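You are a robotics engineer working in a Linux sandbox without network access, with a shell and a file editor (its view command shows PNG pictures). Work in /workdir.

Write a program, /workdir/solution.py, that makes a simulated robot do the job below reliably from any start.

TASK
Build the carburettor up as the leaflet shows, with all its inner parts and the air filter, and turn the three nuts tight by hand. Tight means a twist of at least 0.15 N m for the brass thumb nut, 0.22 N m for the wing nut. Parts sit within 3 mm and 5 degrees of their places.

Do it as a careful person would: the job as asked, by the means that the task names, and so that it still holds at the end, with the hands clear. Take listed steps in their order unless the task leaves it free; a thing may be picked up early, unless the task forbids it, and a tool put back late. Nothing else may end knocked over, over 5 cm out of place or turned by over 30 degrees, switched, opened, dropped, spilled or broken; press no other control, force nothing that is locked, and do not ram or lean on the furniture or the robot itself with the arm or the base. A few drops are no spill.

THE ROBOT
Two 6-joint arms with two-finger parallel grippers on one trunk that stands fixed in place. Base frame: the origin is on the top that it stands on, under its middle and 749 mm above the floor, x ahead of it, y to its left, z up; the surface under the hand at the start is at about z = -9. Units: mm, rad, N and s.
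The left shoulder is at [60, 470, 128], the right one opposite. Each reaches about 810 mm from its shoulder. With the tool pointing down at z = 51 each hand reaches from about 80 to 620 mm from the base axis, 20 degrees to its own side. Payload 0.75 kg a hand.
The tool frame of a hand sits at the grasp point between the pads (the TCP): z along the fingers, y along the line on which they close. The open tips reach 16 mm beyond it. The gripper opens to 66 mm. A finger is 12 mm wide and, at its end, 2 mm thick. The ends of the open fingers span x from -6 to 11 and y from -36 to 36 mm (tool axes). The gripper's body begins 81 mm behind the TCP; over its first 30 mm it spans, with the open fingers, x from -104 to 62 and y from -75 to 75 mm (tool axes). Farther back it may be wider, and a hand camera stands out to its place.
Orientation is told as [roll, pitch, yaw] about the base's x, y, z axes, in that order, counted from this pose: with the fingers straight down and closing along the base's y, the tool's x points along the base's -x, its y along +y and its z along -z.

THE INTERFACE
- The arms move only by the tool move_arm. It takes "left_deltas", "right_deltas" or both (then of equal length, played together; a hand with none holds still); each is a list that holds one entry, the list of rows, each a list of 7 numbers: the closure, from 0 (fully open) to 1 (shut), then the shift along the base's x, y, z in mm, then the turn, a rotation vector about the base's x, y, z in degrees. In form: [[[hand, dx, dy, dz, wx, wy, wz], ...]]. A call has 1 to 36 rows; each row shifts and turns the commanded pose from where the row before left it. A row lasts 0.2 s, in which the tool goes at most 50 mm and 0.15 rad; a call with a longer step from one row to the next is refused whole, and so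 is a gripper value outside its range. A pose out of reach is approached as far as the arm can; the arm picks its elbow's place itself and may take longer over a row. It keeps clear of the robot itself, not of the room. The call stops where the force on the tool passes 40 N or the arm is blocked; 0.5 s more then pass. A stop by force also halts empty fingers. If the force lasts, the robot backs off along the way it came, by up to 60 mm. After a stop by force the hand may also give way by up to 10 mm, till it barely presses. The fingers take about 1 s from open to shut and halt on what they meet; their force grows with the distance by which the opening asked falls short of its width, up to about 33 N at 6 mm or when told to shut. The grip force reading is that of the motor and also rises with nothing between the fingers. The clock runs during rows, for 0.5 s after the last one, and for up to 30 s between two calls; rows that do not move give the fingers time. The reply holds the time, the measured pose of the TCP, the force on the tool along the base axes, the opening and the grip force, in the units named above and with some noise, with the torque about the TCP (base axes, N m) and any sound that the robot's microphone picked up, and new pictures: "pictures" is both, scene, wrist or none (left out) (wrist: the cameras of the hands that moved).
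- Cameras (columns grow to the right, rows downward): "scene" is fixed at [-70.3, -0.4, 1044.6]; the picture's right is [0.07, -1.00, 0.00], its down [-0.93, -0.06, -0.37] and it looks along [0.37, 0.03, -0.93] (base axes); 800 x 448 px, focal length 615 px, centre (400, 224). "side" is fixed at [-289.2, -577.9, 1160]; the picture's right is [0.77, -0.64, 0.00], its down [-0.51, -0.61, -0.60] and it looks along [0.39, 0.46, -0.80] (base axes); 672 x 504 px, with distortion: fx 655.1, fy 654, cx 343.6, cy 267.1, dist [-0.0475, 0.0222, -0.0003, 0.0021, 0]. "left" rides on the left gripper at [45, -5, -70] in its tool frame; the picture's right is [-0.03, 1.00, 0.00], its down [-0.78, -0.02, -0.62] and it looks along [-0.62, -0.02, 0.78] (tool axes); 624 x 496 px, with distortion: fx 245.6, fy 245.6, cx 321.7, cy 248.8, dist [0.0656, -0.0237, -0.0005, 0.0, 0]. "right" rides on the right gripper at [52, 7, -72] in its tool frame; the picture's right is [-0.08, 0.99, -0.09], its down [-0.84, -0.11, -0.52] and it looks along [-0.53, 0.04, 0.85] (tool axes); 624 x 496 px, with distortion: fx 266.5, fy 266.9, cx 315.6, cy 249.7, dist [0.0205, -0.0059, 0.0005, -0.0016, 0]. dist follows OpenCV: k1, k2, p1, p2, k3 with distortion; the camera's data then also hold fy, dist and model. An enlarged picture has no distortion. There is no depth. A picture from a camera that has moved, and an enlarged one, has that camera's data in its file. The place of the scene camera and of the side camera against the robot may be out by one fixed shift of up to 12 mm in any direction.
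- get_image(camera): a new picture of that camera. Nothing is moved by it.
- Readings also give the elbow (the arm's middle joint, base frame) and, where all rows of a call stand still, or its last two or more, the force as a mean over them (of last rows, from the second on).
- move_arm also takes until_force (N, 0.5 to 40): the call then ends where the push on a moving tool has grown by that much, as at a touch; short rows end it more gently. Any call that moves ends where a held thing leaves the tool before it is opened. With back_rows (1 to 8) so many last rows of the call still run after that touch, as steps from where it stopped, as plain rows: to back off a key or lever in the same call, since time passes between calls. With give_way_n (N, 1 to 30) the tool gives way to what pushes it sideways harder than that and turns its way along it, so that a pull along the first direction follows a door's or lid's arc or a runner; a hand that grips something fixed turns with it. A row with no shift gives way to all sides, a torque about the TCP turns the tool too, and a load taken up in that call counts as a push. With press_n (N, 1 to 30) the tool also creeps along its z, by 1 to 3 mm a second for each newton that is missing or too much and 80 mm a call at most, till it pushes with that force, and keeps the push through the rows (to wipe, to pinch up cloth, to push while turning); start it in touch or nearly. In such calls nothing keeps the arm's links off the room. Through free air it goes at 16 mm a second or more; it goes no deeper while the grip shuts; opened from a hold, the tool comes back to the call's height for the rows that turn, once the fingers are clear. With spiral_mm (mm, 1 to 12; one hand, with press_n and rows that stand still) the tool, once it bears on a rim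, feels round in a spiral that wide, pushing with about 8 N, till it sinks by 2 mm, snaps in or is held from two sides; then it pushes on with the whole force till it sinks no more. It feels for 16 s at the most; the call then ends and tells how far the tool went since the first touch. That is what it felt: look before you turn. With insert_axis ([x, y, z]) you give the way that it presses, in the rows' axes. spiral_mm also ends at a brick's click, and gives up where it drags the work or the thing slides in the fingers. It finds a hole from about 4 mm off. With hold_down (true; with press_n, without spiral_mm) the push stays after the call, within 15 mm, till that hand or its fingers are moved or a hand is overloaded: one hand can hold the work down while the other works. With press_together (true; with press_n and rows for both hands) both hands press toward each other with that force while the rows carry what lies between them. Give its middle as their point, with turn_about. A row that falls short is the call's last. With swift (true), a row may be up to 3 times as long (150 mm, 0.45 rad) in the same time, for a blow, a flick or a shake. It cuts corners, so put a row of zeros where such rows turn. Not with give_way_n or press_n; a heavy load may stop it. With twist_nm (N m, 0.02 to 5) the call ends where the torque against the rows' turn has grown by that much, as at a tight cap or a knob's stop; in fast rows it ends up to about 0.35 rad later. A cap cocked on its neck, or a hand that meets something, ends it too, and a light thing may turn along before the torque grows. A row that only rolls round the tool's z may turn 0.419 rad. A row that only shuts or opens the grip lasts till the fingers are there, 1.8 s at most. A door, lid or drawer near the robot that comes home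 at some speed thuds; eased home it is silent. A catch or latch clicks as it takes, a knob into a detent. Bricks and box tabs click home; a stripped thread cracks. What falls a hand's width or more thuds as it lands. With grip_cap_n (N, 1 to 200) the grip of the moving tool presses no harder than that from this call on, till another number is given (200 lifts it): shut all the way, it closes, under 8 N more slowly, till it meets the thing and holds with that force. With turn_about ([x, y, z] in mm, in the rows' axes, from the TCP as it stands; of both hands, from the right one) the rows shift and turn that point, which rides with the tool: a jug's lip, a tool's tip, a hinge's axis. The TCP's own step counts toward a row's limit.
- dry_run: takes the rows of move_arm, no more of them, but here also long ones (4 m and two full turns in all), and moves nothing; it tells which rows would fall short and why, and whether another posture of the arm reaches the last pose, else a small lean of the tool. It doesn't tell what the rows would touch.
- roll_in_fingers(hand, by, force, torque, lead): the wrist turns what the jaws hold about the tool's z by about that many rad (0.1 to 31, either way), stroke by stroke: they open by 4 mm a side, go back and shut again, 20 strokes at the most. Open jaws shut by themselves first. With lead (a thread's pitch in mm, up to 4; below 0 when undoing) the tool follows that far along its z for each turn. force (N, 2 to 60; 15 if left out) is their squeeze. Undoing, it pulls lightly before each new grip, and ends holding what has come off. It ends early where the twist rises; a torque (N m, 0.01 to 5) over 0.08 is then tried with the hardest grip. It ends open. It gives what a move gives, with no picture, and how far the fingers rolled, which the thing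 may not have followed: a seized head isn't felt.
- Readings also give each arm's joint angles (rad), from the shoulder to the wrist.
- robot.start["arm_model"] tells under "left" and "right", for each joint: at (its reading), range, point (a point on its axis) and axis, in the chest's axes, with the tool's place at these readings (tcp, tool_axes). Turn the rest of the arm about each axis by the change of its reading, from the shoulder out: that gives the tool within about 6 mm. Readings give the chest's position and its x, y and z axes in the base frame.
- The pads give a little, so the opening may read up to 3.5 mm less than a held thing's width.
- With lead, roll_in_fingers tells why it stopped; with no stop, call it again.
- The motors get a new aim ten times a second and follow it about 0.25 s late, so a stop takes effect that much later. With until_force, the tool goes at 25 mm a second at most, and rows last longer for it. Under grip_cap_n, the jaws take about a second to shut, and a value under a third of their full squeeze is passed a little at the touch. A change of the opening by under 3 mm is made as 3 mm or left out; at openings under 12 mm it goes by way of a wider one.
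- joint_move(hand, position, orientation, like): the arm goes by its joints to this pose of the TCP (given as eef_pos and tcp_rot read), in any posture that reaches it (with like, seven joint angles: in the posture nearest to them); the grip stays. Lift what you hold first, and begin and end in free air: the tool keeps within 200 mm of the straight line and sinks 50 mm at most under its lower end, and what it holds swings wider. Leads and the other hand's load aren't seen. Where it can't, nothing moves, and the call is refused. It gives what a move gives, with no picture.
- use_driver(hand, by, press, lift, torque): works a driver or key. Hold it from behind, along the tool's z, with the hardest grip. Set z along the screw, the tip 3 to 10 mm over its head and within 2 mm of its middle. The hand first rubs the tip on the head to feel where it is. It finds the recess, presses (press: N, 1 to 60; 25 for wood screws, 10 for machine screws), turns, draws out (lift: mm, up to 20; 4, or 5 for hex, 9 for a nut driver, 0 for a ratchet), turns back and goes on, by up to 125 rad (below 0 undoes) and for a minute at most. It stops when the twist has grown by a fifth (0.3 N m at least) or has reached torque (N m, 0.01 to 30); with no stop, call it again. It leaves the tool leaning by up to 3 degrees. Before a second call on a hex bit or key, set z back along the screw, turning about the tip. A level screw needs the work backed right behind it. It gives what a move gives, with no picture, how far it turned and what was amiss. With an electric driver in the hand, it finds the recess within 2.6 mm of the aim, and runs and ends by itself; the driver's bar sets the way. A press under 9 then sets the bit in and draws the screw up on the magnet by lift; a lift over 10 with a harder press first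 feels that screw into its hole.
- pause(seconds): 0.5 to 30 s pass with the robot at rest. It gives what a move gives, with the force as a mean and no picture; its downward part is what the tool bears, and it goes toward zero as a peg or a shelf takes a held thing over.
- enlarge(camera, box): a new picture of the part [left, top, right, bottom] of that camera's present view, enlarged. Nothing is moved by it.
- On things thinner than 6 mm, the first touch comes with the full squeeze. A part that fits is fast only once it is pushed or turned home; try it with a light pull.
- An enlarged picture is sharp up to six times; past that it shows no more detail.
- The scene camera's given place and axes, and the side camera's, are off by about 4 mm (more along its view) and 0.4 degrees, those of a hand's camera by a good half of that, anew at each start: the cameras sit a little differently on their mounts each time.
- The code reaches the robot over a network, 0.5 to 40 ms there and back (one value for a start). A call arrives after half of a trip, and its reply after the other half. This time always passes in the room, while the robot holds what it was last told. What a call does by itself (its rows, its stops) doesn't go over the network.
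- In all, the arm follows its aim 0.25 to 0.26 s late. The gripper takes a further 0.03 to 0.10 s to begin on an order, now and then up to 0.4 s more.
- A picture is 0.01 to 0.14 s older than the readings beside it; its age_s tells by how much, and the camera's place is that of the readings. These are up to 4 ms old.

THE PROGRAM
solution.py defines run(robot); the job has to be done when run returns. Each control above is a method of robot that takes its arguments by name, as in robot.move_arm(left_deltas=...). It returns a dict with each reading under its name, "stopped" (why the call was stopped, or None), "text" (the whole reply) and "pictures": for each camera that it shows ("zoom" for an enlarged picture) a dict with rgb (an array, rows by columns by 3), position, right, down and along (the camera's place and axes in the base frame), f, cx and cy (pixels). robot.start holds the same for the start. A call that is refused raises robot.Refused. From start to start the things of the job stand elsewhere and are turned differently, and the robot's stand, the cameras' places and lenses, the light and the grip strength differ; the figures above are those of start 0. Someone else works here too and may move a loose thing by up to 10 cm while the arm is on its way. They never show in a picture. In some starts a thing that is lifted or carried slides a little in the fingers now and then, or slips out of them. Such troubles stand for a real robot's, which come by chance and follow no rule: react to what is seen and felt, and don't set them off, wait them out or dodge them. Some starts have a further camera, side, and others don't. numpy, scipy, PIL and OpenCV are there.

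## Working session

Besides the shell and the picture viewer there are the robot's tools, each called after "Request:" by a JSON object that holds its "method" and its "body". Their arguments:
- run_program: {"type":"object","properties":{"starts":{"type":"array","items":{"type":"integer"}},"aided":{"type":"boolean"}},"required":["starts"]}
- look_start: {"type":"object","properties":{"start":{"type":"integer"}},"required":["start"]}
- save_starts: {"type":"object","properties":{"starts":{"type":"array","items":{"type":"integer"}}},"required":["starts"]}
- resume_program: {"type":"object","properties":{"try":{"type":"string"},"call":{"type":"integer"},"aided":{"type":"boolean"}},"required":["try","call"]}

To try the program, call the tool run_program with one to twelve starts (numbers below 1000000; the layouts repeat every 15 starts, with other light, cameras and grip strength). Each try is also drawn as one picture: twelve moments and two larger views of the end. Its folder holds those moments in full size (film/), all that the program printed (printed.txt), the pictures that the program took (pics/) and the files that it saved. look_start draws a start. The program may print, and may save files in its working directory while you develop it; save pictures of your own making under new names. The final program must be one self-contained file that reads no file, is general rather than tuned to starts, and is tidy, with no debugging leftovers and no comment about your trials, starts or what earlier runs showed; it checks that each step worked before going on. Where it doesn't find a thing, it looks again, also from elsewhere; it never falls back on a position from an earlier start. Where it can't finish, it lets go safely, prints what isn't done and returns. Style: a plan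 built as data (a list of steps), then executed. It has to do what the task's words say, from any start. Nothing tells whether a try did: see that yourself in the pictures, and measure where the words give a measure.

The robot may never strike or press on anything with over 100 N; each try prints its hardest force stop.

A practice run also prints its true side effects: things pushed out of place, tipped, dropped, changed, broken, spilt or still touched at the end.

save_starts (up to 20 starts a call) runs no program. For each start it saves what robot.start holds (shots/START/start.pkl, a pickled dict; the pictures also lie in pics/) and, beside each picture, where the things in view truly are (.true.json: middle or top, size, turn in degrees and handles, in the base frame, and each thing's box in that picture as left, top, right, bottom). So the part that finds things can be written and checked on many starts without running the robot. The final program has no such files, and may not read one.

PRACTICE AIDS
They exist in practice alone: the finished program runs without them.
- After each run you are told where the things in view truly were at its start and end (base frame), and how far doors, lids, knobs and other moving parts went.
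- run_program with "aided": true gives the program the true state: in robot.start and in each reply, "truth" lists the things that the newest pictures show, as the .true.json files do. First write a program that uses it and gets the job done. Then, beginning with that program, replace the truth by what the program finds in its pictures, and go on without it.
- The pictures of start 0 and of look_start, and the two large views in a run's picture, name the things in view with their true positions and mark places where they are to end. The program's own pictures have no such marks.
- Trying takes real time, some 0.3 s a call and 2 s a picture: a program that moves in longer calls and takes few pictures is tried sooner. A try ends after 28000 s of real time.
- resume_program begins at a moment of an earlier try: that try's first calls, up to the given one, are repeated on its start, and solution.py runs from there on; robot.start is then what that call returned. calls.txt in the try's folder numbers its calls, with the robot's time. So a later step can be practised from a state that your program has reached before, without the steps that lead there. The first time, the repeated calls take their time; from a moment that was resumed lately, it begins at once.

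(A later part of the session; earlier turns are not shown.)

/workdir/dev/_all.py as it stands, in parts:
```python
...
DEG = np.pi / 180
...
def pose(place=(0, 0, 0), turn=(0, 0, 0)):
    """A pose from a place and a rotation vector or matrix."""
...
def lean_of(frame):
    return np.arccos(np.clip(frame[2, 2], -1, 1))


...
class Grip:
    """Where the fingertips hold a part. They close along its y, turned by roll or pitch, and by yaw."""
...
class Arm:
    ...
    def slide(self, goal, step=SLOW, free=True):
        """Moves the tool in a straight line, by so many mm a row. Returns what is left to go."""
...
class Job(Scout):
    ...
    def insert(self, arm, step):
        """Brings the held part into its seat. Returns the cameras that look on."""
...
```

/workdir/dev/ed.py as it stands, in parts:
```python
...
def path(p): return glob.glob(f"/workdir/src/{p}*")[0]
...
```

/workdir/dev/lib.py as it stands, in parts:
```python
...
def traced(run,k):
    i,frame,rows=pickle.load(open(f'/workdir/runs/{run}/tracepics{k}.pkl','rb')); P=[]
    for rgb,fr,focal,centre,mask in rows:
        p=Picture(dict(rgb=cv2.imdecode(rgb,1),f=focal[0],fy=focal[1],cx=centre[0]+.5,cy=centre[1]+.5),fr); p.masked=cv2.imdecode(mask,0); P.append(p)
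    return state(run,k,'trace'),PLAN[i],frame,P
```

```bash
cd /workdir && cat src/80_job.py src/90_plan.py
```

```text
# ---------------------------------------------------------------------------------------------
# The job: taking each part and seating it
# ---------------------------------------------------------------------------------------------

TRIES = 6
SEEN = 0.38
THREAD_START = 4.0
WRIST_END = 2.7


@dataclass
class Step:
    """A part, its seat on another part, and how deep it goes in from where it begins to enter.

    A sunk part drops out of sight into a narrow well.
    """
    kind: Kind
    on: Kind
    seat: np.ndarray
    depth: float
    sunk: bool = False


def correction(kind, goal, frame):
    """The least change that makes a part at frame look as it would at goal."""
    lean = turn_between(frame[:3, 2], goal[:3, 2])
    spin = yaw_of(inverse(nudged(frame, np.r_[0, 0, 0, lean])) @ goal)
    spin = 0 if kind.turns == ROUND else wrap(spin * kind.turns) / kind.turns
    return np.r_[goal[:3, 3] - frame[:3, 3], lean + spin * goal[:3, 2]]


class Job(Scout):
    def __init__(self, robot):
        super().__init__(robot)
        self.last_seen, self.has_fallen = None, False

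    def lose(self, thing, fallen=True):
        """Notes that a part is no longer where it was."""
        self.bench.loose = [one for one in self.bench.loose if one is not thing]
        self.last_seen, self.has_fallen = thing.frame, fallen

    def width(self, grip):
        return grip.width * self.bench.scale

    def height(self, step, frame):
        return frame[2, 3] - self.bench.seat(step)[2, 3]

    def still_holds(self, arm):
        arm.read(self.robot.pause(seconds=1.5))
        return arm.holds(self.width(arm.load.grip))

    # Taking a part

    def find(self, step):
        """A loose part for the step: the one that went astray, else the one that is best known."""
        bench = self.bench
        near, self.last_seen = self.last_seen, None
        known = sorted((one for one in bench.loose if one.kind is step.kind), key=attrgetter("likeness"))
        while near is None and known:
            thing = known.pop()
            if thing.likeness > SURE or self.confirm(step, thing):
                return thing
            bench.loose.remove(thing)
        thing = self.search(step, near, fallen=near is not None and self.has_fallen)
        bench.loose.append(replace(thing, likeness=IN_USE))
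        return bench.loose[-1]

    def inspect(self, arm, thing, radius):
        """Measures a loose thing with a hand's camera, and tells whether it is there."""
        bench, solid = self.bench, self.bench.solid(thing.kind)
        picture = bench.look(arm.side, bench.middle(thing), solid.radius + radius + 8)
        others = [(bench.solid(one.kind), one.frame) for one in bench.loose if one.kind is RACK]
        frames = spun(thing.frame, thing.kind, min(0.8, 0.6 * radius / solid.radius))
        lean = max(0.02, 0.6 / solid.radius)
        found = locate(solid, frames, [picture], radius, [radius, radius, 1.5, lean, lean, 0.3],
                       others + [bench.assembly], step=max(1.0, radius / 10))
        dbg_pic(picture, [(solid, found.frame)], f"inspect {thing.kind.name} {found.support:.2f} {difference(found.frame, thing.frame) * [1, 1, 1, 57, 57, 57]}")  #D
        if found.support > 0.4:
            thing.frame = found.frame
        return found.support > 0.4

    def pick(self, thing, arm, grip, tool):
        bench, kind = self.bench, thing.kind
        width, hover = self.width(grip), hover_height(bench, thing, tool)
        bench.failed_grasps.append(tool)
        arm.closure = max(0.0, 1 - (width + 30) / WIDE_OPEN)
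        self.go(arm, above(arm, tool, hover + 25), tool)
        for radius, height in (12, hover - 8), (3, 0):
            before = thing.frame
            if not self.inspect(arm, thing, radius):
                self.lose(thing, fallen=thing.likeness == IN_USE)
                raise Mishap(f"the {kind.name} is not where it was")
            tool = nudged(before, correction(kind, thing.frame, before)) @ inverse(before) @ tool
            if height and clearance(bench, bench.things(), [above(arm, tool, height)], arm.gap) > 3:
                arm.settle(above(arm, tool, height), 1.5)
        arm.open_to(opening(bench, thing, grip, [tool, above(arm, tool, hover / 2)])[1])
        arm.settle(tool, 0.5)
        dbg("  at grip", arm.side, apply(inverse(arm.tool), tool[:3, 3]), level=2)  #D
        bench.loose.remove(thing)
        arm.load = Thing(kind, inverse(arm.tool) @ thing.frame, grip=grip)
        arm.shut(kind.squeeze)
        dbg("  shut", arm.gap, "of", width)  #D
        if not arm.holds(width):
            raise Mishap(f"the fingers missed the {kind.name}")
        arm.slide(above(arm, arm.tool, 25 if thing.frame[2, 3] < bench.level + 30 else 40))
        bench.failed_grasps.clear()

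    def put_down(self, arm, places):
        """Sets the held part on the bench, at the best of these places."""
        bench, load = self.bench, arm.load
        tool = plan_stopover(bench, places, arm, load.grip, inverse(load.frame))[1]
        if tool is None:
            raise Mishap(f"there is no place to put the {load.kind.name} down")
        dbg("  put down at", tool[:3, 3], "lean", lean_of(tool @ load.frame) / DEG, "hand", lean_of(tool @ FINGERS_DOWN) / DEG)  #D
        self.go(arm, raised(tool, 40), tool)
        arm.slide(raised(tool, 12))
        arm.slide(raised(tool, -2), CREEP, free=False)
        thing = Thing(load.kind, arm.tool @ load.frame, IN_USE)
        if lean_of(thing.frame) < 5 * DEG:
            thing.frame = upright(*thing.frame[:2, 3], bench.level, yaw_of(thing.frame))
            bench.loose.append(thing)
        else:
            self.lose(thing)
        self.let_go(arm)

    def let_go(self, arm):
        load, arm.load = arm.load, None
        height = hover_height(self.bench, Thing(load.kind, arm.tool @ load.frame), arm.tool)
        arm.relax()
        arm.open_to(max(self.width(load.grip), arm.gap) + RELEASE)
        arm.rise(height)
        arm.open_to(WIDE_OPEN)

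    def nudge(self, thing):
        """Pushes a part that no hand can grasp away from where it lies."""
        self.lose(thing)
        plan = plan_nudge(self.bench, thing)
        if not plan:
            raise Mishap(f"no hand can get at the {thing.kind.name}")
        arm, tools = plan
        dbg("  nudge", arm.side, apply(tools[1], FINGERTIP), apply(tools[-2], FINGERTIP), "lean", lean_of(tools[0] @ FINGERS_DOWN) / DEG)  #D
        arm.shut(thing.kind.squeeze)
        self.go(arm, *tools)
        arm.slide(tools[1])
        arm.slide(tools[-2], CREEP, free=False)
        arm.slide(tools[-1])

    def fetch(self, step):
        """Gets the step's part into a hand that can seat it, if need be by way of the bench.

        Returns that arm, or None if the part turns out to have fallen into its seat.
        """
        bench, seating = self.bench, partial(plan_place, self.bench, step)
        for _ in range(4):
            arm, places = next((one for one in bench.arms.values() if one.load), None), None
            if not arm:
                thing = self.find(step)
                if not step.kind.twist and self.sits(step, thing):
                    return None
                plan = plan_grasp(bench, thing, seating)[1]
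                if not plan:
                    places = stopovers(bench, step, thing.frame)
                    plan = plan_grasp(bench, thing, partial(plan_stopover, bench, places))[1]
                if not plan:
                    self.nudge(thing)
                    continue
                arm = plan[0]
                self.pick(thing, *plan)
                dbg_drop(self, arm, step, "lift")  #D
            if arm.load.likeness and seating(arm, arm.load.grip, inverse(arm.load.frame))[0] < NEVER:
                return arm
            self.put_down(arm, places or stopovers(bench, step, FINGERS_DOWN @ arm.load.frame))
        raise Mishap(f"no hand can bring the {step.kind.name} to its seat")

    # Seating a part

    def post_watcher(self, arm, point, tools):
        """Has the other hand look at the point from the side, clear of these poses of the tool."""
        bench, watcher = self.bench, self.bench.other(arm)
        obstacles = bench.obstacles(watcher) + [(BULK, tool) for tool in tools]
        heading = heading_to(watcher.side, point)
        options = [(abs(turn) + back / 100 + up / 100 - tilt, viewpoint(point, heading + turn, back, up, tilt))
                   for turn in (0, 0.3, -0.3, 0.6, -0.6) for back in (250, 280, 310, 350)
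                   for up in (120, 160) for tilt in (0.1, 0.35, 0.6)]
        ahead = apply(inverse(bench.camera_frame(watcher.side)), point)
        if norm(ahead[:2]) < 0.3 * ahead[2] and ahead[2] < 380:
            options.append((0, watcher.tool))
        cost, tool = cheapest([(cost + strain(watcher.side, tool), tool) for cost, tool in options],
                              lambda tool: crowding(clearance(bench, obstacles, [tool], WIDE_OPEN) - 20, 20))
        dbg("  watcher", cost, tool[:3, 3] if cost < NEVER else "", level=2)  #D
        with suppress(Mishap):
            if cost < NEVER:
                if norm(difference(tool, watcher.tool)) > 1:
                    watcher.closure = 0.0
                    travel(bench, watcher, tool)
                return [arm.side, watcher.side]
        self.park(watcher)
        return [arm.side] + bench.fixed

    def measure_load(self, arm, cameras, radius):
        """Where the held part is, from pictures that show it together with the body."""
        bench, load = self.bench, arm.load
        solid, frame = bench.solid(load.kind), arm.tool @ load.frame
        if not arm.holds(self.width(load.grip)):
            raise Mishap(f"the {load.kind.name} has left the fingers")
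        pictures = bench.looks_at_body(cameras, frame[:3, 3], solid.radius + 25, [(solid, frame)])
        frame = arm.tool @ load.frame
        found = locate(solid, spun(frame, load.kind, 1.6 * radius / solid.radius), pictures, radius,
                       [radius] * 3 + [0.015 * radius] * 2 + [0.1], [bench.assembly], rise=radius, step=0.7)
        if found.support < 0.45:
            swung = [arm.tool @ pose((3, 0, 12), (0, angle, 0)) @ pose((-3, 0, -12)) @ load.frame
                     for angle, in lattice((0.4, 0.1))]
            found = max(found, locate(solid, swung, pictures, 10, [10] * 3 + [0.1] * 3, [bench.assembly], rise=12),
                        key=attrgetter("support"))
        for picture in pictures: dbg_pic(picture, [(solid, found.frame), bench.assembly], f"load {found.support:.2f} {difference(found.frame, frame) * [1, 1, 1, 57, 57, 57]}", level=2)  #D
        if found.support < 0.33:
            load.likeness = 0
            raise Mishap(f"the {load.kind.name} is not in the fingers as it was")
        load.frame, load.likeness = inverse(arm.tool) @ found.frame, found.support
        return found.frame

    def line_up(self, arm, cameras, step):
        """Brings the held part just above its seat. Small corrections are damped more each time."""
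        bench, kind = self.bench, step.kind
        for attempt in range(8):
            frame = self.measure_load(arm, cameras, 2 if attempt else 5)
            change = correction(kind, raised(bench.seat(step), step.depth * bench.scale + 4), frame)
            change[5] *= not kind.twist
            dbg("  line up", change * [1, 1, 1, 57, 57, 57], "support", arm.load.likeness)  #D
            off = norm(change[:2]) + abs(change[5]) * bench.solid(kind).radius / kind.turns ** 2
            error = max(off, abs(change[2]) / 5, 15 * norm(change[3:5]))
            gain = 1 if error > 2 else 1 / (1 + 0.4 * attempt)
            if gain * error < 0.3:
                break
            tool = nudged(frame, gain * change) @ inverse(arm.load.frame)
            askew = kind.twist and lean_of(tool @ FINGERS_DOWN) > 0.2
            if askew or norm(change[3:]) > 0.1 and strain(arm.side, tool) == NEVER:
                raise Mishap(f"the {kind.name} has turned in the fingers")
            arm.settle(tool, 0.25)

    def lower(self, arm, cameras, step):
        """Lowers the part into its seat as far as the fingers can follow. Tells whether it went in."""
        bench, load, kind = self.bench, arm.load, step.kind
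        depth = step.depth * bench.scale
        tool = raised(arm.tool, -self.height(step, arm.tool @ load.frame))
        end = release_height(bench, [bench.assembly], tool, self.width(load.grip) + RELEASE)[0]
        enough = min(max(end + 3, depth - 5 if end > 6 else 0), depth - 2.3)
        for height in sorted({max(end, depth - 8), end}, reverse=True):
            left = arm.slide(raised(tool, height), CREEP, free=False)
            dbg("  down to", height, "left", left * [1, 1, 1, 57, 57, 57])  #D
            if left[2] < -4:
                break
        height = self.height(step, self.measure_load(arm, cameras, 4))
        dbg("  height", height, "enough", enough, load.likeness)  #D
        if height > enough and kind.squeeze == FIRM:
            if kind.push and height < depth - 1:
                arm.push(raised(arm.tool, -height), kind.push)
            else:
                arm.feel_for_hole()
            height = self.height(step, self.measure_load(arm, cameras, 4))
            dbg("  height after press", height, load.likeness, correction(kind, arm.tool @ load.frame, bench.seat(step)) * [1, 1, 1, 57, 57, 57])  #D
        if step.seat[2, 3] < 0 and not kind.push:
            enough = max(enough, depth - 5)
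        if height > enough:
            arm.rise(depth + 6 - height, CREEP, free=False)
        return height <= enough

    def insert(self, arm, step):
        """Brings the held part into its seat. Returns the cameras that look on."""
        bench, load = self.bench, arm.load
        seat = plan_place(bench, step, arm, load.grip, inverse(load.frame))[1]
        tool, depth = seat @ inverse(load.frame), step.depth * bench.scale
        tools = all_ways(tool, 8 if step.kind.twist else 1) + [raised(tool, depth + 40)]
        self.go(arm, raised(tool, depth + 35), *tools)
        cameras = self.post_watcher(arm, raised(seat, depth)[:3, 3], tools)
        try:
            arm.slide(raised(tool, depth + 16))
            dbg_drop(self, arm, step, "seat")  #D
            for _ in range(4):
                if step.kind.twist:
                    arm.roll(-WRIST_END - arm.joints[5])
                self.line_up(arm, cameras, step)
                if (self.start_nut if step.kind.twist else self.lower)(arm, cameras, step):
                    return cameras
        except Mishap:
            if self.still_holds(arm):
                raise
            print(f"The {step.kind.name} has slipped out over its seat.")
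            return cameras
        load.likeness = 0
        raise Mishap(f"the {step.kind.name} does not go in")

    def measure_seat(self, cameras, step, frames):
        """The part near these poses over its seat, and how it is off that seat."""
        bench, solid, seat = self.bench, self.bench.solid(step.kind), self.bench.seat(step)
        pictures = bench.looks_at_body(cameras, raised(seat, step.depth)[:3, 3], solid.radius + 25, [(solid, seat)])
        found = max(locate(solid, frames, pictures, 1, [1, 1, 5, 0.05, 0.05, 0.1], [bench.assembly]),
                    fit(solid, bench.seat(step), pictures, [0.5, 0.5, 1, 0.03, 0.03, 0.1], 1, [bench.assembly]),
                    key=attrgetter("support"))
        off = correction(step.kind, found.frame, bench.seat(step))
        for picture in pictures: dbg_pic(picture, [(solid, found.frame)], f"seat {found.support:.2f} {off * [1, 1, 1, 57, 57, 57]}", level=1 + (picture is not pictures[0]))  #D
        return found, off

    def push_home(self, arm, kind, frame, height):
        """Presses on the top of a part with the tips of the shut fingers."""
        top = apply(frame, (0, 0, self.bench.solid(kind).skin[:, 2].max() + 4))
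        start = arm.tool
        arm.shut(kind.squeeze)
        arm.settle(pose(top - apply(start, FINGERTIP)) @ start, 0.7)
        arm.push(raised(arm.tool, -4 - height), kind.push)
        arm.slide(start)
        arm.open_to(WIDE_OPEN)

    def sits(self, step, thing):
        """Tells whether the thing is in the step's seat. If so, it is part of the assembly from now on."""
        bench, seat = self.bench, self.bench.seat(step)
        off = correction(step.kind, thing.frame, seat)
        most = (3.5, 12, 15 * DEG) if step.sunk else (3.5, 2.6, 4.5 * DEG)
        if np.greater((norm(off[:2]), abs(off[2]), norm(off[3:5 + (step.kind.turns == 1)])), most).any():
            return False
        frame = inverse(bench.body) @ nudged(seat, off * (1, 1, 0, 0, 0, 1))
        bench.seated.append((step.kind, scaled(frame, 1 / bench.scale)))
        bench.loose = [one for one in bench.loose if one is not thing]
        return True

    def check_seat(self, arm, cameras, step, guided):
        """Raises a Mishap unless the part is seen to sit, or was guided into a well and has sunk."""
        kind, seat = step.kind, self.bench.seat(step)
        turns = ways_round(kind, 0.25) if kind.turns > 1 else [pose()]
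        frames = [raised(seat, z) @ turn for z in np.arange(0, step.depth + 2, 2) for turn in turns]
        found, off = self.measure_seat(cameras, step, frames)
        for _ in range(2):
            if kind.push and found.support > SEEN and (off[2] > 1.2 or norm(off[3:5]) > 3 * DEG):
                self.push_home(arm, kind, found.frame, off[2])
                found, off = self.measure_seat(cameras, step, frames)
        if step.sunk and guided and found.support < 0.6:
            found = Fit(seat, 1.0)
        if found.support < SEEN or not self.sits(step, Thing(kind, found.frame)):
            self.lose(Thing(kind, raised(seat, step.depth + 15)))
            raise Mishap(f"the {kind.name} is not seen in its seat")

    # Turning a nut

    def start_nut(self, arm, cameras, step):
        """Sets the nut on its stud and gives it a first turn. A light pull tells whether it took."""
        top = step.depth * self.bench.scale
        arm.rise(top - THREAD_START - 3 - self.height(step, arm.tool @ arm.load.frame), CREEP, free=False)
        frame = self.measure_load(arm, cameras, 3)
        if self.height(step, frame) > top - 1.2:
            arm.feel_for_hole()
            arm.rise(-3, CREEP, free=False)
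            frame = self.measure_load(arm, cameras, 4)
        height, off = self.height(step, frame), correction(step.kind, frame, self.bench.seat(step))
        dbg("  on the stud", height - top, arm.load.likeness, off * [1, 1, 1, 57, 57, 57])  #D
        if norm(off[:2]) > 4 or norm(off[3:5]) > 0.2:
            arm.rise(top + 10 - height, CREEP, free=False)
            return False
        self.stroke(arm, step.kind.twist)
        arm.rise(7, CREEP, free=False)
        took = self.height(step, self.measure_load(arm, cameras, 5)) < min(height + 2, top - 1)
        dbg("  pulled", took, self.height(step, arm.tool @ arm.load.frame) - top, arm.load.likeness)  #D
        if not took:
            arm.rise(5, CREEP, free=False)
        return took

    def stroke(self, arm, twist, pace=0.2):
        """Turns the held nut as far as the wrist goes. Tells whether it took the twist."""
        torque = arm.roll(WRIST_END - arm.joints[5], pace, twist_nm=0.12)
        start = arm.tool
        dbg("  stroke", apply(inverse(self.bench.body), apply(arm.tool, (0, 0, 16))), arm.joints[5], arm.gap, "%.3f" % torque)  #D
        for _ in range(14):
            if arm.joints[5] > WRIST_END - 0.05 or norm(difference(arm.tool, start)[:2]) > 2:
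                break
            torque = max(torque, arm.roll(0.06))
            dbg("    twist %.3f" % torque, arm.joints[5], difference(arm.tool, start)[:3], arm.gap)  #D
            if torque > twist + 0.09:
                break
        return torque > twist + 0.05

    def regrip(self, arm, cameras, step):
        """Lets the nut go, winds the wrist back and takes the nut again. Returns its height."""
        bench, load, kind = self.bench, arm.load, step.kind
        nut, seat = arm.tool @ load.frame, bench.seat(step)
        arm.relax()
        arm.open_to(2 * bench.solid(kind).skin[:, 0].max() + 11)
        arm.rise(7)
        arm.roll((WRIST_END + arm.joints[5]) % (2 * np.pi / kind.turns) - WRIST_END - arm.joints[5])
        nut = upright(*seat[:2, 3], np.clip(nut[2, 3], seat[2, 3], seat[2, 3] + step.depth), yaw_of(nut))
        frames = [raised(nut, z) @ turn for z in (-3, -1.5, 0, 1.5, 3) for turn in ways_round(kind, 0.25)]
        found, off = self.measure_seat(cameras, step, frames)
        if found.support > SEEN:
            nut = upright(*seat[:2, 3], max(found.frame[2, 3], seat[2, 3]), yaw_of(found.frame))
        tools = [way @ next(holds(kind, bench.scale))[2] for way in all_ways(nut, kind.turns)]
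        tool = min(tools, key=lambda one: (joints_for(arm.side, one)[5] + WRIST_END) % (2 * np.pi))
        arm.roll(arm.joints_at(tool)[5] - arm.joints[5])
        arm.settle(tool, 0.6)
        load.frame = inverse(arm.tool) @ nut
        arm.shut(FIRM)
        if not arm.holds(self.width(load.grip)):
            raise Mishap(f"the fingers missed the {kind.name}")
        return nut[2, 3] - seat[2, 3]

    def tighten(self, arm, cameras, step):
        """Runs the nut down its stud and turns it tight. One that binds early is first backed off."""
        mishaps = 0
        for _ in range(30):
            try:
                height = self.regrip(arm, cameras, step)
            except Mishap as mishap:
                dbg("MISHAP", mishap)  #D
                mishaps += 1
                if mishaps > 3:
                    raise mishap
                continue
            if self.stroke(arm, step.kind.twist, 0.2 if height > 0.5 else 0.12):
                if height < 3.5:
                    return
                arm.roll(-WRIST_END - arm.joints[5], 0.2)
        raise Mishap(f"the {step.kind.name} does not get tight")

    # The steps

    def recover(self):
        """After a mishap: notes a part that has left the fingers, and frees that hand."""
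        for arm in self.bench.arms.values():
            if arm.load and not self.still_holds(arm):
                self.lose(Thing(arm.load.kind, arm.tool @ arm.load.frame))
                dbg("  lost at", self.last_seen[:3, 3], arm.gap)  #D
                with suppress(Mishap):
                    self.let_go(arm)

    def carry_out(self, step):
        """Tells whether the step could be done."""
        for _ in range(TRIES):
            try:
                if arm := self.fetch(step):
                    cameras = self.insert(arm, step)
                    if step.kind.twist:
                        self.tighten(arm, cameras, step)
                    guided = arm.holds(self.width(arm.load.grip))
                    self.let_go(arm)
                    self.check_seat(arm, cameras, step, guided)
                return True
            except Mishap as mishap:
                print(f"Trouble: {mishap}.")
                dbg("MISHAP", mishap)  #D
                if isinstance(mishap, Missing):
                    break
                self.recover()
        return False

    def clear_hands(self):
        """Stands a part that is still held on the bench, and takes both hands away."""
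        bench = self.bench
        for arm in sorted(bench.arms.values(), key=lambda one: not one.load):
            with suppress(Mishap):
                if arm.load:
                    spots = bench.free_spots(bench.solid(arm.load.kind).radius + 10)
                    self.put_down(arm, [(norm(spot - arm.tool[:3, 3]), Thing(arm.load.kind, pose(spot, bench.body[:3, :3])))
                                        for spot in spots])
                self.park(arm)


PLAN = [
    Step(CHOKE, on=BODY, seat=upright(23, -25, -26), depth=26),
    Step(CHOKE, on=BODY, seat=upright(-23, -25, -26), depth=26),
    Step(BOOSTER, on=BODY, seat=upright(23, -25, -1), depth=5),
    Step(BOOSTER, on=BODY, seat=upright(-23, -25, -1), depth=5),
    Step(EMULSION, on=BODY, seat=upright(12, 1, -25.3), depth=25.3),
    Step(EMULSION, on=BODY, seat=upright(-12, 1, -25.3), depth=25.3),
    Step(SPRING, on=BODY, seat=upright(53, -9, -26), depth=26, sunk=True),
    Step(PLUNGER, on=BODY, seat=upright(53, -9, -10), depth=10),
    Step(STRAINER, on=BODY, seat=upright(-53, -9, -25.6), depth=25.6),
    Step(FLOAT, on=BODY, seat=upright(0, 29, -26), depth=26),
    Step(GASKET, on=BODY, seat=upright(0, 0, 0), depth=25.7),
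    Step(COVER, on=BODY, seat=upright(0, 0, 1.6), depth=24.1),
    Step(THUMB_NUT, on=BODY, seat=upright(57, 34, 13.5), depth=12.2),
    Step(THUMB_NUT, on=BODY, seat=upright(-57, 34, 13.5), depth=12.2),
    Step(FILTER, on=COVER, seat=upright(0, -25, 17), depth=5),
    Step(LID, on=COVER, seat=upright(0, -25, 50.5), depth=25.7),
    Step(WING_NUT, on=COVER, seat=upright(0, -25, 67.3), depth=8.9),
]


def run(robot):
    job, steps = Job(robot), list(PLAN)
    if dbg_resume(job): Job.get_ready = lambda self: None  #D
    steps = steps[FIRST:]  #D
    try:
        job.get_ready()
        while steps:
            if dbg_step(job, steps[0]): return  #D
            if not job.carry_out(steps[0]):
                if DROPS: dbg("FAILED"); job.clear_hands(); job.last_seen = None; steps.pop(0); continue  #D
                break
            steps.pop(0)
        job.clear_hands()
    except Mishap as mishap:
        print(f"Trouble: {mishap}.")
    print("Not done: " + ", ".join(step.kind.name for step in steps) + "." if steps else "The carburettor is built up.")
    dbg("RESULT", len(steps), "left")  #D
```

```bash
cd /workdir && cat src/25_parts.py && cat dev/replan.py dev/lib.py
```

```text
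# ---------------------------------------------------------------------------------------------
# The parts, at scale 1: z up from the foot (the body: from its top face), x along the body
# ---------------------------------------------------------------------------------------------

ROUND = 24
FIRM = 200.0


@dataclass
class Grip:
    """Where the fingertips hold a part. They close along its y, turned by roll or pitch, and by yaw."""
    width: float
    z: float
    x: float = 0.0
    y: float = 0.0
    yaw: float = 0.0
    roll: float = 0.0
    pitch: float = 0.0
    room: float = 7.0
    cost: float = 0.0


@dataclass(eq=False)
class Kind:
    """A kind of part.

    turns: how many ways round it looks the same. mark: a round feature to search for first.
    sway: how far it may lean after a fall. push and twist: what it takes to make it fast.
    """
    name: str
    colours: str
    prisms: list
    grips: list = ()
    turns: int = ROUND
    mark: list = None
    mark_play: float = 3.0
    twin_marks: bool = False
    levels: tuple = (0,)
    sway: float = np.pi
    squeeze: float = FIRM
    push: float = 0.0
    twist: float = 0.0
    weight: float = 0.03


def end_on(length, side=1):
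    """A grip on the top and the foot of a part that lies on its side."""
    return Grip(length, length / 2, y=2.5 * side, roll=side * np.pi / 2, room=5, cost=20)


ALONG_X, ALONG_Y = (0, np.pi / 2, 0), (np.pi / 2, 0, 0)
DECK, CHAMBER, HORN = Outline(69, 49, 8), Outline(38.1, 15.1, y=29), upright(y=-25)

BODY = Kind("body", "grey", [
    Prism(-30, 0, DECK, (*pair(18.15, 23, -25), *pair(8.4, 53, -9), *pair(4.3, 12, 1), CHAMBER), blind=True),
    *[Prism(0, 25.7, stud) for stud in pair(2.95, 57, 34)], Prism(-72, -66, Outline(79, 61))],
    turns=1, mark=[Prism(0, 0, circle(18.15, 23, -25))], mark_play=4, twin_marks=True, levels=(72,))
CHOKE = Kind("choke tube", "grey", [tube(0, 30.3, 17.75, 14.2, 0.75)], [Grip(35.2, 22), end_on(30)], sway=1.6)
BOOSTER = Kind("booster venturi", "brass", [
    tube(5, 15.2, 17.6, 13, 0.65), tube(1.6, 14.9, 6, 3.9), tube(0, 5, 12.9, 11.5),
    *[Prism(11, 13.4, Outline(3.3, 1.1, x=9.5), frame=upright(yaw=k * 120 * DEG)) for k in range(3)]],
    [Grip(35.2, 8), end_on(15)], turns=3, mark=[tube(5, 15, 17.6, 13)])
EMULSION = Kind("emulsion tube", "brass", [tube(0, 24.9, 4), tube(24.9, 36.3, 6, 0, 0.8)],
                [Grip(12, 29), end_on(36.3)])
SPRING = Kind("pump spring", "grey", [tube(0, 16, 7.5, 6.05)], [Grip(15.5, 11), end_on(16)],
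              sway=1.6, squeeze=15)
PLUNGER = Kind("pump plunger", "grey brass", [tube(0, 9.1, 7.6, 0, 0.65), tube(12, 21, 6, 0, 0.65)],
               [Grip(12, 14), end_on(21)], push=13)
STRAINER = Kind("fuel strainer", "white", [tube(0, 25, 7.5), tube(25, 35.6, 7.85)],
                [Grip(15.7, 29), end_on(35.6)], squeeze=12)
FLOAT = Kind("float", "brass", [
    tube(-35.9, 18.5, 13.9, 0, 1.9, pose((0, 0, 15.5), ALONG_X) @ np.diag([1.1, 1, 1, 1])),
    Prism(21.7, 22.8, Outline(7.7, 7.9, x=26.2)), tube(-13.4, 13.4, 1.25, frame=pose((33.9, 0, 23), ALONG_Y))],
    [Grip(27.4, 12, x=-3), end_on(30.6), end_on(30.6, -1),
     *[Grip(54.4, 10, -8.7, 8.5 * side, np.pi / 2, pitch=0.8 * side, room=5, cost=12) for side in (-1, 1)]],
    turns=1, mark=[Prism(15, 16, circle(13.9, -9))], mark_play=16, sway=1.7, squeeze=15)
GASKET = Kind("gasket", "green", [
    Prism(0, 1.6, DECK, (*pair(18.4, 23, -25), *pair(8.75, 53, -9), *pair(6.6, 12, 1),
                         *pair(3.55, 57, 34), CHAMBER))],
    [*[Grip(21, -3, x=x, y=3.4, room=5) for x in (-23, 23)],
     Grip(30.9, -3, x=53.5, y=21, yaw=np.pi / 2, room=5, cost=12)],
    turns=1, mark=[Prism(0, 1.6, circle(18.4, 23, -25))], mark_play=6, twin_marks=True, levels=(11, 0),
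    sway=0.5, squeeze=12)
COVER = Kind("top cover", "grey", [
    Prism(0, 11.9, DECK, (*pair(18.8, 23, -25), *pair(9, 53, -9), *pair(3.5, 57, 34))),
    Prism(11.9, 15, Outline(40.4, 18.2, y=28.6)), Prism(11.9, 17, circle(60.8), pair(18.8, 23, 0), frame=HORN),
    tube(17, 22, 44, 42.3, frame=HORN), Prism(17, 35.4, Outline(3, 19.5), frame=HORN),
    tube(34, 76.2, 2.95, 0, 1, HORN)],
    [Grip(39, 25, y=-25), Grip(6, 23, y=-15, yaw=np.pi / 2, cost=0.5)],
    turns=1, mark=[tube(17, 17, 60.8, frame=HORN), tube(22, 22, 43, frame=HORN)], mark_play=5,
    sway=0.5, weight=0.3)
THUMB_NUT = Kind("thumb nut", "brass", [tube(0, 5.4, 6.8, 3.3), tube(5.4, 18.3, 9.85, 3.3)],
                 [Grip(19.4, 9), end_on(18.3)], twist=0.15)
FILTER = Kind("filter element", "orange brass",
              [tube(0, 3.3, 59.5, 45.5), tube(3.3, 33.7, 59.4, 47.4), tube(33.7, 38, 59.5, 45.5)],
              [Grip(14, 24, y=52.5)], sway=0.6, squeeze=15)
LID = Kind("filter lid", "grey",
           [tube(0, 5, 44), tube(5, 6.2, 62), tube(6.2, 16.9, 18.9, 0, 1.5), tube(16.9, 16.9, 3.8)],
           [Grip(37.4, 9.5)], sway=0.7)
WING_NUT = Kind("wing nut", "grey", [
    tube(0, 9.9, 7.4, 3.35, 0.6),
    *[Prism(-3.5, 3.5, Outline(6.1, 1.45), frame=upright(yaw=yaw) @ pose((10.4, 0, 10), (0, -0.95, 0)))
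      for yaw in (0, np.pi)]],
    [Grip(14.8, 4.5), Grip(33.5, 7.5, yaw=np.pi / 2, cost=5)],
    turns=2, mark=[tube(0, 9.9, 7.4, 3.35)], twist=0.22)

RACK_SLOTS = [(EMULSION, upright(-55, 0, 4)), (EMULSION, upright(-19, 0, 4)),
              (SPRING, upright(19, 0, 4)), (PLUNGER, upright(57, 0, 4))]
RACK = Kind("rack", "wood", [
    Prism(0, 4, Outline(81.5, 14.7)),
    Prism(4, 9.7, Outline(72, 14.7), (circle(5, -55), circle(5, -19), circle(8.6, 19), circle(8.8, 57)))],
    turns=1, mark=[tube(9, 10, 12)], mark_play=60)


import sys; sys.path.insert(0,'/workdir/dev')
from sim import *
def replay(b,step,frame):
    job=Job.__new__(Job); job.bench=b; job.robot=None; job.last_seen=None; job.has_fallen=False; t0=time.time(); NOTES.clear()
    def search(step,frame,fallen):
        if lean_of(frame)<.4: frame=upright(*frame[:2,3],b.level,yaw_of(frame))
        elif abs(lean_of(frame)-1.68)<.02:
            ax=unit(np.cross(frame[:3,2],[0,0,1])); frame=nudged(frame,np.r_[0,0,0,ax*.11]); frame=raised(frame,b.level-apply(frame,b.solid(step.kind).skin)[:,2].min())
        return Thing(step.kind,frame,2)
    job.search=search; b.loose=[t for t in b.loose if t.kind is not step.kind]+[Thing(step.kind,frame,2)]
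    lib.print=lambda t:NOTES.append(t)
    ok=job.carry_out(step)
    return ok,[re.sub(r'\[.*?\]','',n) if n.startswith('plan') else n for n in NOTES if 'inf' not in n],round(time.time()-t0)
if __name__=='__main__':
    run,k=sys.argv[1],int(sys.argv[2]); _,step,frame,P=traced(run,k)
    print(replay(fresh(run,k,'trace'),step,frame))
import os; os.environ["OMP_NUM_THREADS"]="1"; os.environ["OPENBLAS_NUM_THREADS"]="1"
import glob,pickle,sys,time
_src=''.join(open(f).read() for f in sorted(glob.glob('/workdir/src/[1-8]*.py')))
open('/workdir/dev/_all.py','w').write(_src)
def dbg(*a,level=1):
    if level<=VERB: print(*a)
VERB=0
def dbg_pic(*a,**k): pass
def dbg_reply(*a): pass
exec(compile(_src,'/workdir/dev/_all.py','exec'))
np.set_printoptions(precision=2,suppress=True,linewidth=200)
def load(run):
    L=pickle.load(open(f'/workdir/runs/{run}/log.pkl','rb')); out={}
    for l in L:
        if 'pic' in l:
            l['path']=f'/workdir/runs/{run}/'+l['name']; out[int(l['name'][1:4])]=l
    return out
def getpic(l):
    d=dict(l['pic'],rgb=cv2.imread(l['path'])[:,:,::-1]); return Picture(d,camera_pose(d))
def draw(p,items,txt='',k=1):
    m=p.rgb[:,:,::-1].copy()
    if k!=1: m=cv2.resize(m,None,fx=k,fy=k,interpolation=cv2.INTER_CUBIC)
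    for i,(s,f) in enumerate(items):
        P,_,w=s.edges(f,p)
        for u,ww in zip((p.project(P)+.5)*k-.5,w):
            if abs(u).max()<5000: cv2.circle(m,tuple((u*16).round().astype(int).tolist()),12,[(0,0,255),(255,0,255),(255,255,0)][i%3] if ww==1 else (255,80,0),-1,cv2.LINE_AA,4)
    cv2.putText(m,txt,(4,14),0,.45,(0,0,0),3); cv2.putText(m,txt,(4,14),0,.45,(0,255,255),1)
    return m
def sheet(ims,cols=3,name='a',sc=1):
    if sc!=1: ims=[cv2.resize(m,None,fx=sc,fy=sc,interpolation=cv2.INTER_AREA) for m in ims]
    h=max(m.shape[0] for m in ims); w=max(m.shape[1] for m in ims); rows=-(-len(ims)//cols)
    M=np.zeros((rows*h,cols*w,3),np.uint8)
    for i,m in enumerate(ims): M[i//cols*h:i//cols*h+m.shape[0],i%cols*w:i%cols*w+m.shape[1]]=m
    cv2.imwrite('/workdir/v/'+name+'.png',M)
def toolpose(r,side): return pose(r[side+'_eef_pos'],Rotation.from_euler('xyz',r[side+'_tcp_rot']).as_matrix()@np.diag([-1.,1,-1]))

import json,io,copyreg
class _R: start=None
exec(open('/workdir/src/90_plan.py').read().split('def run')[0])
def state(run,k,name='state'):
    st=pickle.load(open(f'/workdir/shots/0/start.pkl','rb'))
    class U(pickle.Unpickler):
        def persistent_load(s,k): return {"robot":_R,"lenses":st['pictures'],"empty":{}}[k] if k in("robot","lenses","empty") else None if k.startswith('step') else globals()[k]
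    b=U(open(f'/workdir/runs/{run}/{name}{k}.pkl','rb')).load()['bench']; b.__dict__.setdefault('failed_grasps',[]); return b
def zoom(run,call):
    d=json.load(open(f'/workdir/runs/{run}/pics/{call:03d}_zoom.json')); d['rgb']=cv2.imread(f'/workdir/runs/{run}/pics/{call:03d}_zoom.png')[:,:,::-1]; return d

import re
def zooms(run):
    calls=[int(l.split()[0]) for l in open(f'/workdir/runs/{run}/calls.txt') if 'enlarge' in l]
    fs=sorted(glob.glob(f'/workdir/runs/{run}/pics/*_zoom.png'),key=lambda f:int(f.split('/')[-1].split('_')[0]))
    return dict(zip(calls[-len(fs):],fs))
def views(run,step,words=('load','seat','inspect')):
    """groups: (call, word, scale, frame, pictures)"""
    L=open(f'/workdir/runs/{run}/log.txt').read(); c0=int(re.search(rf'\|(\d+)\|STEP {step} ',L)[1]); m=re.search(rf'\|(\d+)\|STEP {step+1} ',L); c1=int(m[1]) if m else 1e9
    Z=zooms(run); f=open(f'/workdir/runs/{run}/pics.pkl','rb'); G={}
    off=len(open(f'/workdir/runs/{run}/calls.txt').read().splitlines())-int(L.splitlines()[-1].split('|')[1])
    while True:
        try: n,c,txt,frame,focal,centre,mask,items=pickle.load(f)
        except EOFError: break
        if not c0<c<=c1 or txt.split()[0] not in words: continue
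        for k in (c,c-1,c-2):
            if k+off in Z:
                d=json.load(open(Z[k+off][:-3]+'json'))
                if abs(d['cx']-.5-centre[0])<.1 and abs(d['cy']-.5-centre[1])<.1 and abs(d['f']-focal[0])<.1: break
        else: continue
        d['rgb']=cv2.imread(Z[k+off])[:,:,::-1]; p=Picture(d,frame); p.masked=cv2.imdecode(mask,0); p.n=n
        G.setdefault(c,[c,txt.split()[0],*(items[0] if items else (0,None)),[]])[-1].append(p)
    return list(G.values())

def traced(run,k):
    i,frame,rows=pickle.load(open(f'/workdir/runs/{run}/tracepics{k}.pkl','rb')); P=[]
    for rgb,fr,focal,centre,mask in rows:
        p=Picture(dict(rgb=cv2.imdecode(rgb,1),f=focal[0],fy=focal[1],cx=centre[0]+.5,cy=centre[1]+.5),fr); p.masked=cv2.imdecode(mask,0); P.append(p)
    return state(run,k,'trace'),PLAN[i],frame,P
```

```bash
cd /workdir && cat dev/sim.py && cat > /tmp/w.py <<'E'
import sys; sys.path.insert(0,'/workdir/dev')
from sim import *
for k in (5,6,7):
    try: b,step,frame,P=traced('035_start156',k)
    except Exception as e: print(k,e); continue
    print(k,frame.round(2), lean_of(frame)/DEG, b.level)
E
python /tmp/w.py; ./lg 035_start156 1 | cut -c1-200 | tail -50
```

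```text
from lib import *
import lib
NOTES=[]
def dbg(*a,level=1):
    t=' '.join(f'{x:.1f}' if isinstance(x,float) else str(x) for x in a)
    if a[0]=='  travel' and a[4]<-1 or a[0]=='  watcher' and a[1]==NEVER or a[0]=='  put down at' or a[0]=='  plan' and a[2]>14: NOTES.append(' '.join(t.split())[:60])
lib.dbg=dbg; lib.dbg_drop=lambda *a:None
def follow(s,path,careful=True,free=True): s.joints=np.array(path[-1]); s.rows=getattr(s,'rows',0)+len(path)
Arm.follow=follow; Arm.roll=lambda *a,**k:0; Arm.send=lambda *a,**k:None; Arm.relax=lambda s:None
Arm.settle=lambda s,g,w: follow(s,[s.joints_at(g)])
Arm.open_to=lambda s,g:setattr(s,'gap',min(g,66)); Arm.shut=lambda s,q:setattr(s,'gap',s.load.grip.width-1); Arm.holds=lambda s,w:True
Arm.leeway=lambda s,tools: min(norm((apply(t,FINGERTIP)-SHOULDERS[s.side])[:2]) for t in tools)-114
_travel=lib.travel
def travel(b,arm,goal,route=None):
    _travel(b,arm,goal,route)
    if not arm.load: arm.gap=66*(1-arm.closure)
lib.travel=travel
def lower(s,arm,c,step):
    tool=raised(arm.tool,-s.height(step,arm.tool@arm.load.frame)); h=release_height(s.bench,[s.bench.assembly],tool,s.width(arm.load.grip)+RELEASE)[0]
    arm.settle(raised(tool,h),0); t=lean_of(tool@FINGERS_DOWN)/DEG
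    if t>22: NOTES.append(f'tilt {t:.0f} h {h}')
    return True
Job.lower=Job.start_nut=lower; Job.tighten=lambda *a:None; Job.inspect=lambda *a:True; Job.still_holds=lambda *a:True
Job.check_seat=lambda s,a,c,step,g=0:s.sits(step,Thing(step.kind,s.bench.seat(step)))
Job.line_up=lambda *a:None; Job.confirm=lambda s,st,t:bool(s.hover(s.bench.middle(t),160+s.bench.solid(t.kind).radius) or s.hover(s.bench.middle(t),270))
def nos(*a,**k): raise Mishap('search')
Job.search=nos; Job.trace=lambda *a:None; lib.TRIES=2
def fresh(run,k=0,name='state'):
    b=state(run,k,name); b.fixtures=[(POLE,pose())]+[(ARM_BASE,upright(*p[:2])) for p in SHOULDERS.values()]
    for a in b.arms.values(): a.touches=False; a.halt=None
    b.seated=b.seated or [(BODY,pose())]
    return b
def shuffle(b,seed):
    rng=np.random.default_rng(seed); cal=b.calibration; body=b.body; fr=[t.frame for t in b.loose]; lf=b.leaflet
    while True:
        goal=upright(rng.uniform(170,330),rng.uniform(-80,170),body[2,3],rng.uniform(-128,-65)*DEG); M=goal@inverse(upright(*body[:3,3],yaw_of(body)))
        for t,f in zip(b.loose,fr): t.frame=M@f
        if all(min(s.distance(f,apply(t.frame,b.solid(t.kind).skin)).min() for s,f in b.fixtures)>5 and min(norm((b.middle(t)-p)[:2]) for p in SHOULDERS.values())<570 for t in b.loose): break
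    b.leaflet=[(s,M@f) for s,f in lf]; b.__class__=type('B',(Bench,),dict(body=M@body))
    b.bare_spots=at_height(lattice((180,15),(300,15))+(280,0),b.level); b.bare_spots=b.free_spots(25)
def play(b,tag):
    job=Job.__new__(Job); job.bench=b; job.robot=None; job.last_seen=None; job.has_fallen=False; t0=time.time(); out=[]
    n=[]; b.look_at_body=lambda c,*a,**k:n.append(c[0]); b.look_at_fingers=lambda a:1
    for a in b.arms.values(): job.calibrate(a); job.park(a)
    out.append(''.join(n))
    for k,step in enumerate(PLAN):
        NOTES.clear(); lib.print=lambda t:NOTES.append(t)
        ok=job.carry_out(step)
        if not ok: NOTES.append('FAILED'); job.last_seen=None; job.check_seat(0,0,step); [setattr(a,'load',None) for a in b.arms.values()]
        if NOTES: out.append(f'{k}: '+'; '.join(NOTES))
    print(tag,b.body[:2,3].round(),round(yaw_of(b.body)/DEG),f'{time.time()-t0:.0f}s',sum(a.rows for a in b.arms.values()),' | '.join(out)[:600],flush=True)
RUNS={0:'022_start0',1:'022_start1',2:'023_start107',3:'022_start3',4:'023_start109',5:'023_start110',6:'023_start111',7:'022_start22',8:'025_start8',10:'025_start10',12:'025_start12',14:'025_start14'}
if __name__=='__main__':
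    for a in sys.argv[1:]:
        if a[0]=='r': n=int(a[1:]); b=fresh([RUNS[k] for k in (0,3,6,7,8,12)][n%6]); shuffle(b,n)
        else: b=fresh(RUNS[int(a)])
        play(b,a)
5 [[ -0.4    0.19   0.9  177.88]
 [  0.86  -0.24   0.44 130.24]
 [  0.3    0.95  -0.06  -0.75]
 [  0.     0.     0.     1.  ]] 93.61487128565179 -8.291833503453198
6 [[ -0.38   0.15   0.91 172.71]
 [  0.89  -0.21   0.41 101.58]
 [  0.25   0.97  -0.05  -1.74]
 [  0.     0.     0.     1.  ]] 92.99243665010479 -8.291833503453198
7 [[ -0.93   0.32  -0.2  187.84]
 [ -0.18   0.08   0.98  54.87]
 [  0.33   0.94  -0.02  -1.67]
 [  0.     0.     0.     1.  ]] 91.05316158229347 -8.291833503453198
90|  TRACE 4 cpu=213
90|  fallen wing nut 9806 [0.22 0.58 0.46 0.23 0.22 0.26 0.08 0.6 0.12 0.26 0.21 0.23 0.23 0.2 0.12 0.3 0. 0.01]
90|  pic 16 trace 0.60 [184.98 133.73 -1.25] lean 94
90|  plan wing nut inf
90|  plan wing nut inf
90|  nudge left [202.82 151.57 -4.29] [157.57 106.31 -4.29] lean 36.10
113|  TRACE 5 cpu=276
113|  fallen wing nut 19710 [0.22 0.26 0.27 0.27 0.25 0.25 0.22 0.15 0.23 0.25 0.26 0.26 0.24 0.24 0.06 0.55 0. 0.06]
113|  pic 19 trace 0.55 [179.92 104.82 -2.15] lean 93
113|  plan wing nut inf
113|  plan wing nut inf
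113|  nudge left [189.58 128.13 -4.29] [165.09 69. -4.29] lean 36.10
136|  TRACE 6 cpu=360
136|  fallen wing nut 19835 [0.25 0.3 0.41 0.29 0.12 0.3 0.63 0.32 0.26 0.24 0.26 0.17 0.36 0.33 0.21 0.3 0. 0.04]
136|  pic 22 trace 0.63 [186.26 62.63 -1.82] lean 91
136|  plan wing nut inf
136|  plan wing nut inf
136|MISHAP no hand can get at the wing nut
156|  TRACE 7 cpu=441
156|  fallen wing nut 18237 [0.25 0.39 0.24 0.28 0.32 0.27 0.26 0.29 0.24 0.27 0.29 0.2 0.3 0.29 0.25 0.37 0. 0.62]
156|  pic 25 trace 0.62 [185.63 63.5 -0.8 ] lean 90
156|  plan wing nut inf
156|  plan wing nut inf
156|MISHAP no hand can get at the wing nut
176|  TRACE 8 cpu=518
176|  fallen wing nut 21054 [0.26 0.38 0.61 0.21 0.35 0.14 0.26 0.17 0.17 0.23 0.13 0.23 0.29 0.26 0.26 0.26 0. 0.63]
176|  pic 28 trace 0.63 [186.18 63.49 -0.93] lean 90
176|  plan wing nut inf
176|  plan wing nut inf
176|MISHAP no hand can get at the wing nut
196|  TRACE 9 cpu=608
196|  fallen wing nut 21361 [0.26 0.6 0.33 0.25 0.31 0.25 0.29 0.31 0.23 0.26 0.21 0.29 0.22 0.25 0.23 0.23 0. 0.6 ]
196|  pic 31 trace 0.60 [186.07 63.27 -0.95] lean 91
196|  plan wing nut inf
196|  plan wing nut inf
196|MISHAP no hand can get at the wing nut
216|  TRACE 10 cpu=696
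216|  fallen wing nut 21345 [0.23 0.61 0.37 0.25 0.09 0.28 0.13 0.29 0.2 0.31 0.43 0.05 0.22 0.26 0.04 0.22 0. 0.61]
216|  pic 34 trace 0.61 [185.67 63.31 -1.27] lean 92
216|  plan wing nut inf
216|  plan wing nut inf
216|MISHAP no hand can get at the wing nut
236|  TRACE 11 cpu=785
236|  fallen wing nut 18023 [0.37 0.3 0.63 0.31 0.29 0.21 0.3 0.33 0.24 0.25 0.27 0.16 0.1 0.22 0.14 0.32 0. 0.63]
236|  pic 37 trace 0.63 [185.87 63.31 -1.22] lean 91
236|  plan wing nut inf
236|  plan wing nut inf
236|MISHAP no hand can get at the wing nut
237|RESULT 1 left
237|END t=2494 cpu=861
```

```bash
cd /workdir && cat > /tmp/e.py <<'E'
import sys; sys.path.insert(0,'/workdir/dev'); from ed import *
sub('25',"""    [Grip(14.8, 4.5), Grip(33.5, 7.5, yaw=np.pi / 2, cost=5)],
""","""    [Grip(14.8, 4.5), Grip(33.5, 7.5, yaw=np.pi / 2, cost=5),
     *[Grip(33, 6, yaw=np.pi / 2 + skew, cost=9) for skew in (-0.3, 0.3)]],
""")
sub('80',"""        arm.slide(tools[-1])

    def fetch""","""        arm.slide(tools[-1])
        self.last_seen = pose(0.6 * (tools[-2] - tools[1])[:3, 3]) @ thing.frame

    def fetch""")
E
python /tmp/e.py; for k in 5 6 7; do timeout 300 python dev/replan.py 035_start156 $k 2>&1 | tail -3 | cut -c1-600; done
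```

```text
    Arm.open_to=lambda s,g:setattr(s,'gap',min(g,66)); Arm.shut=lambda s,q:setattr(s,'gap',s.load.grip.width-1); Arm.holds=lambda s,w:True
                                                                                           ^^^^^^^^^^^
AttributeError: 'NoneType' object has no attribute 'grip'
    Arm.open_to=lambda s,g:setattr(s,'gap',min(g,66)); Arm.shut=lambda s,q:setattr(s,'gap',s.load.grip.width-1); Arm.holds=lambda s,w:True
                                                                                           ^^^^^^^^^^^
AttributeError: 'NoneType' object has no attribute 'grip'
(False, ['Trouble: no hand can get at the wing nut.', 'Trouble: no hand can get at the wing nut.'], 112)
```

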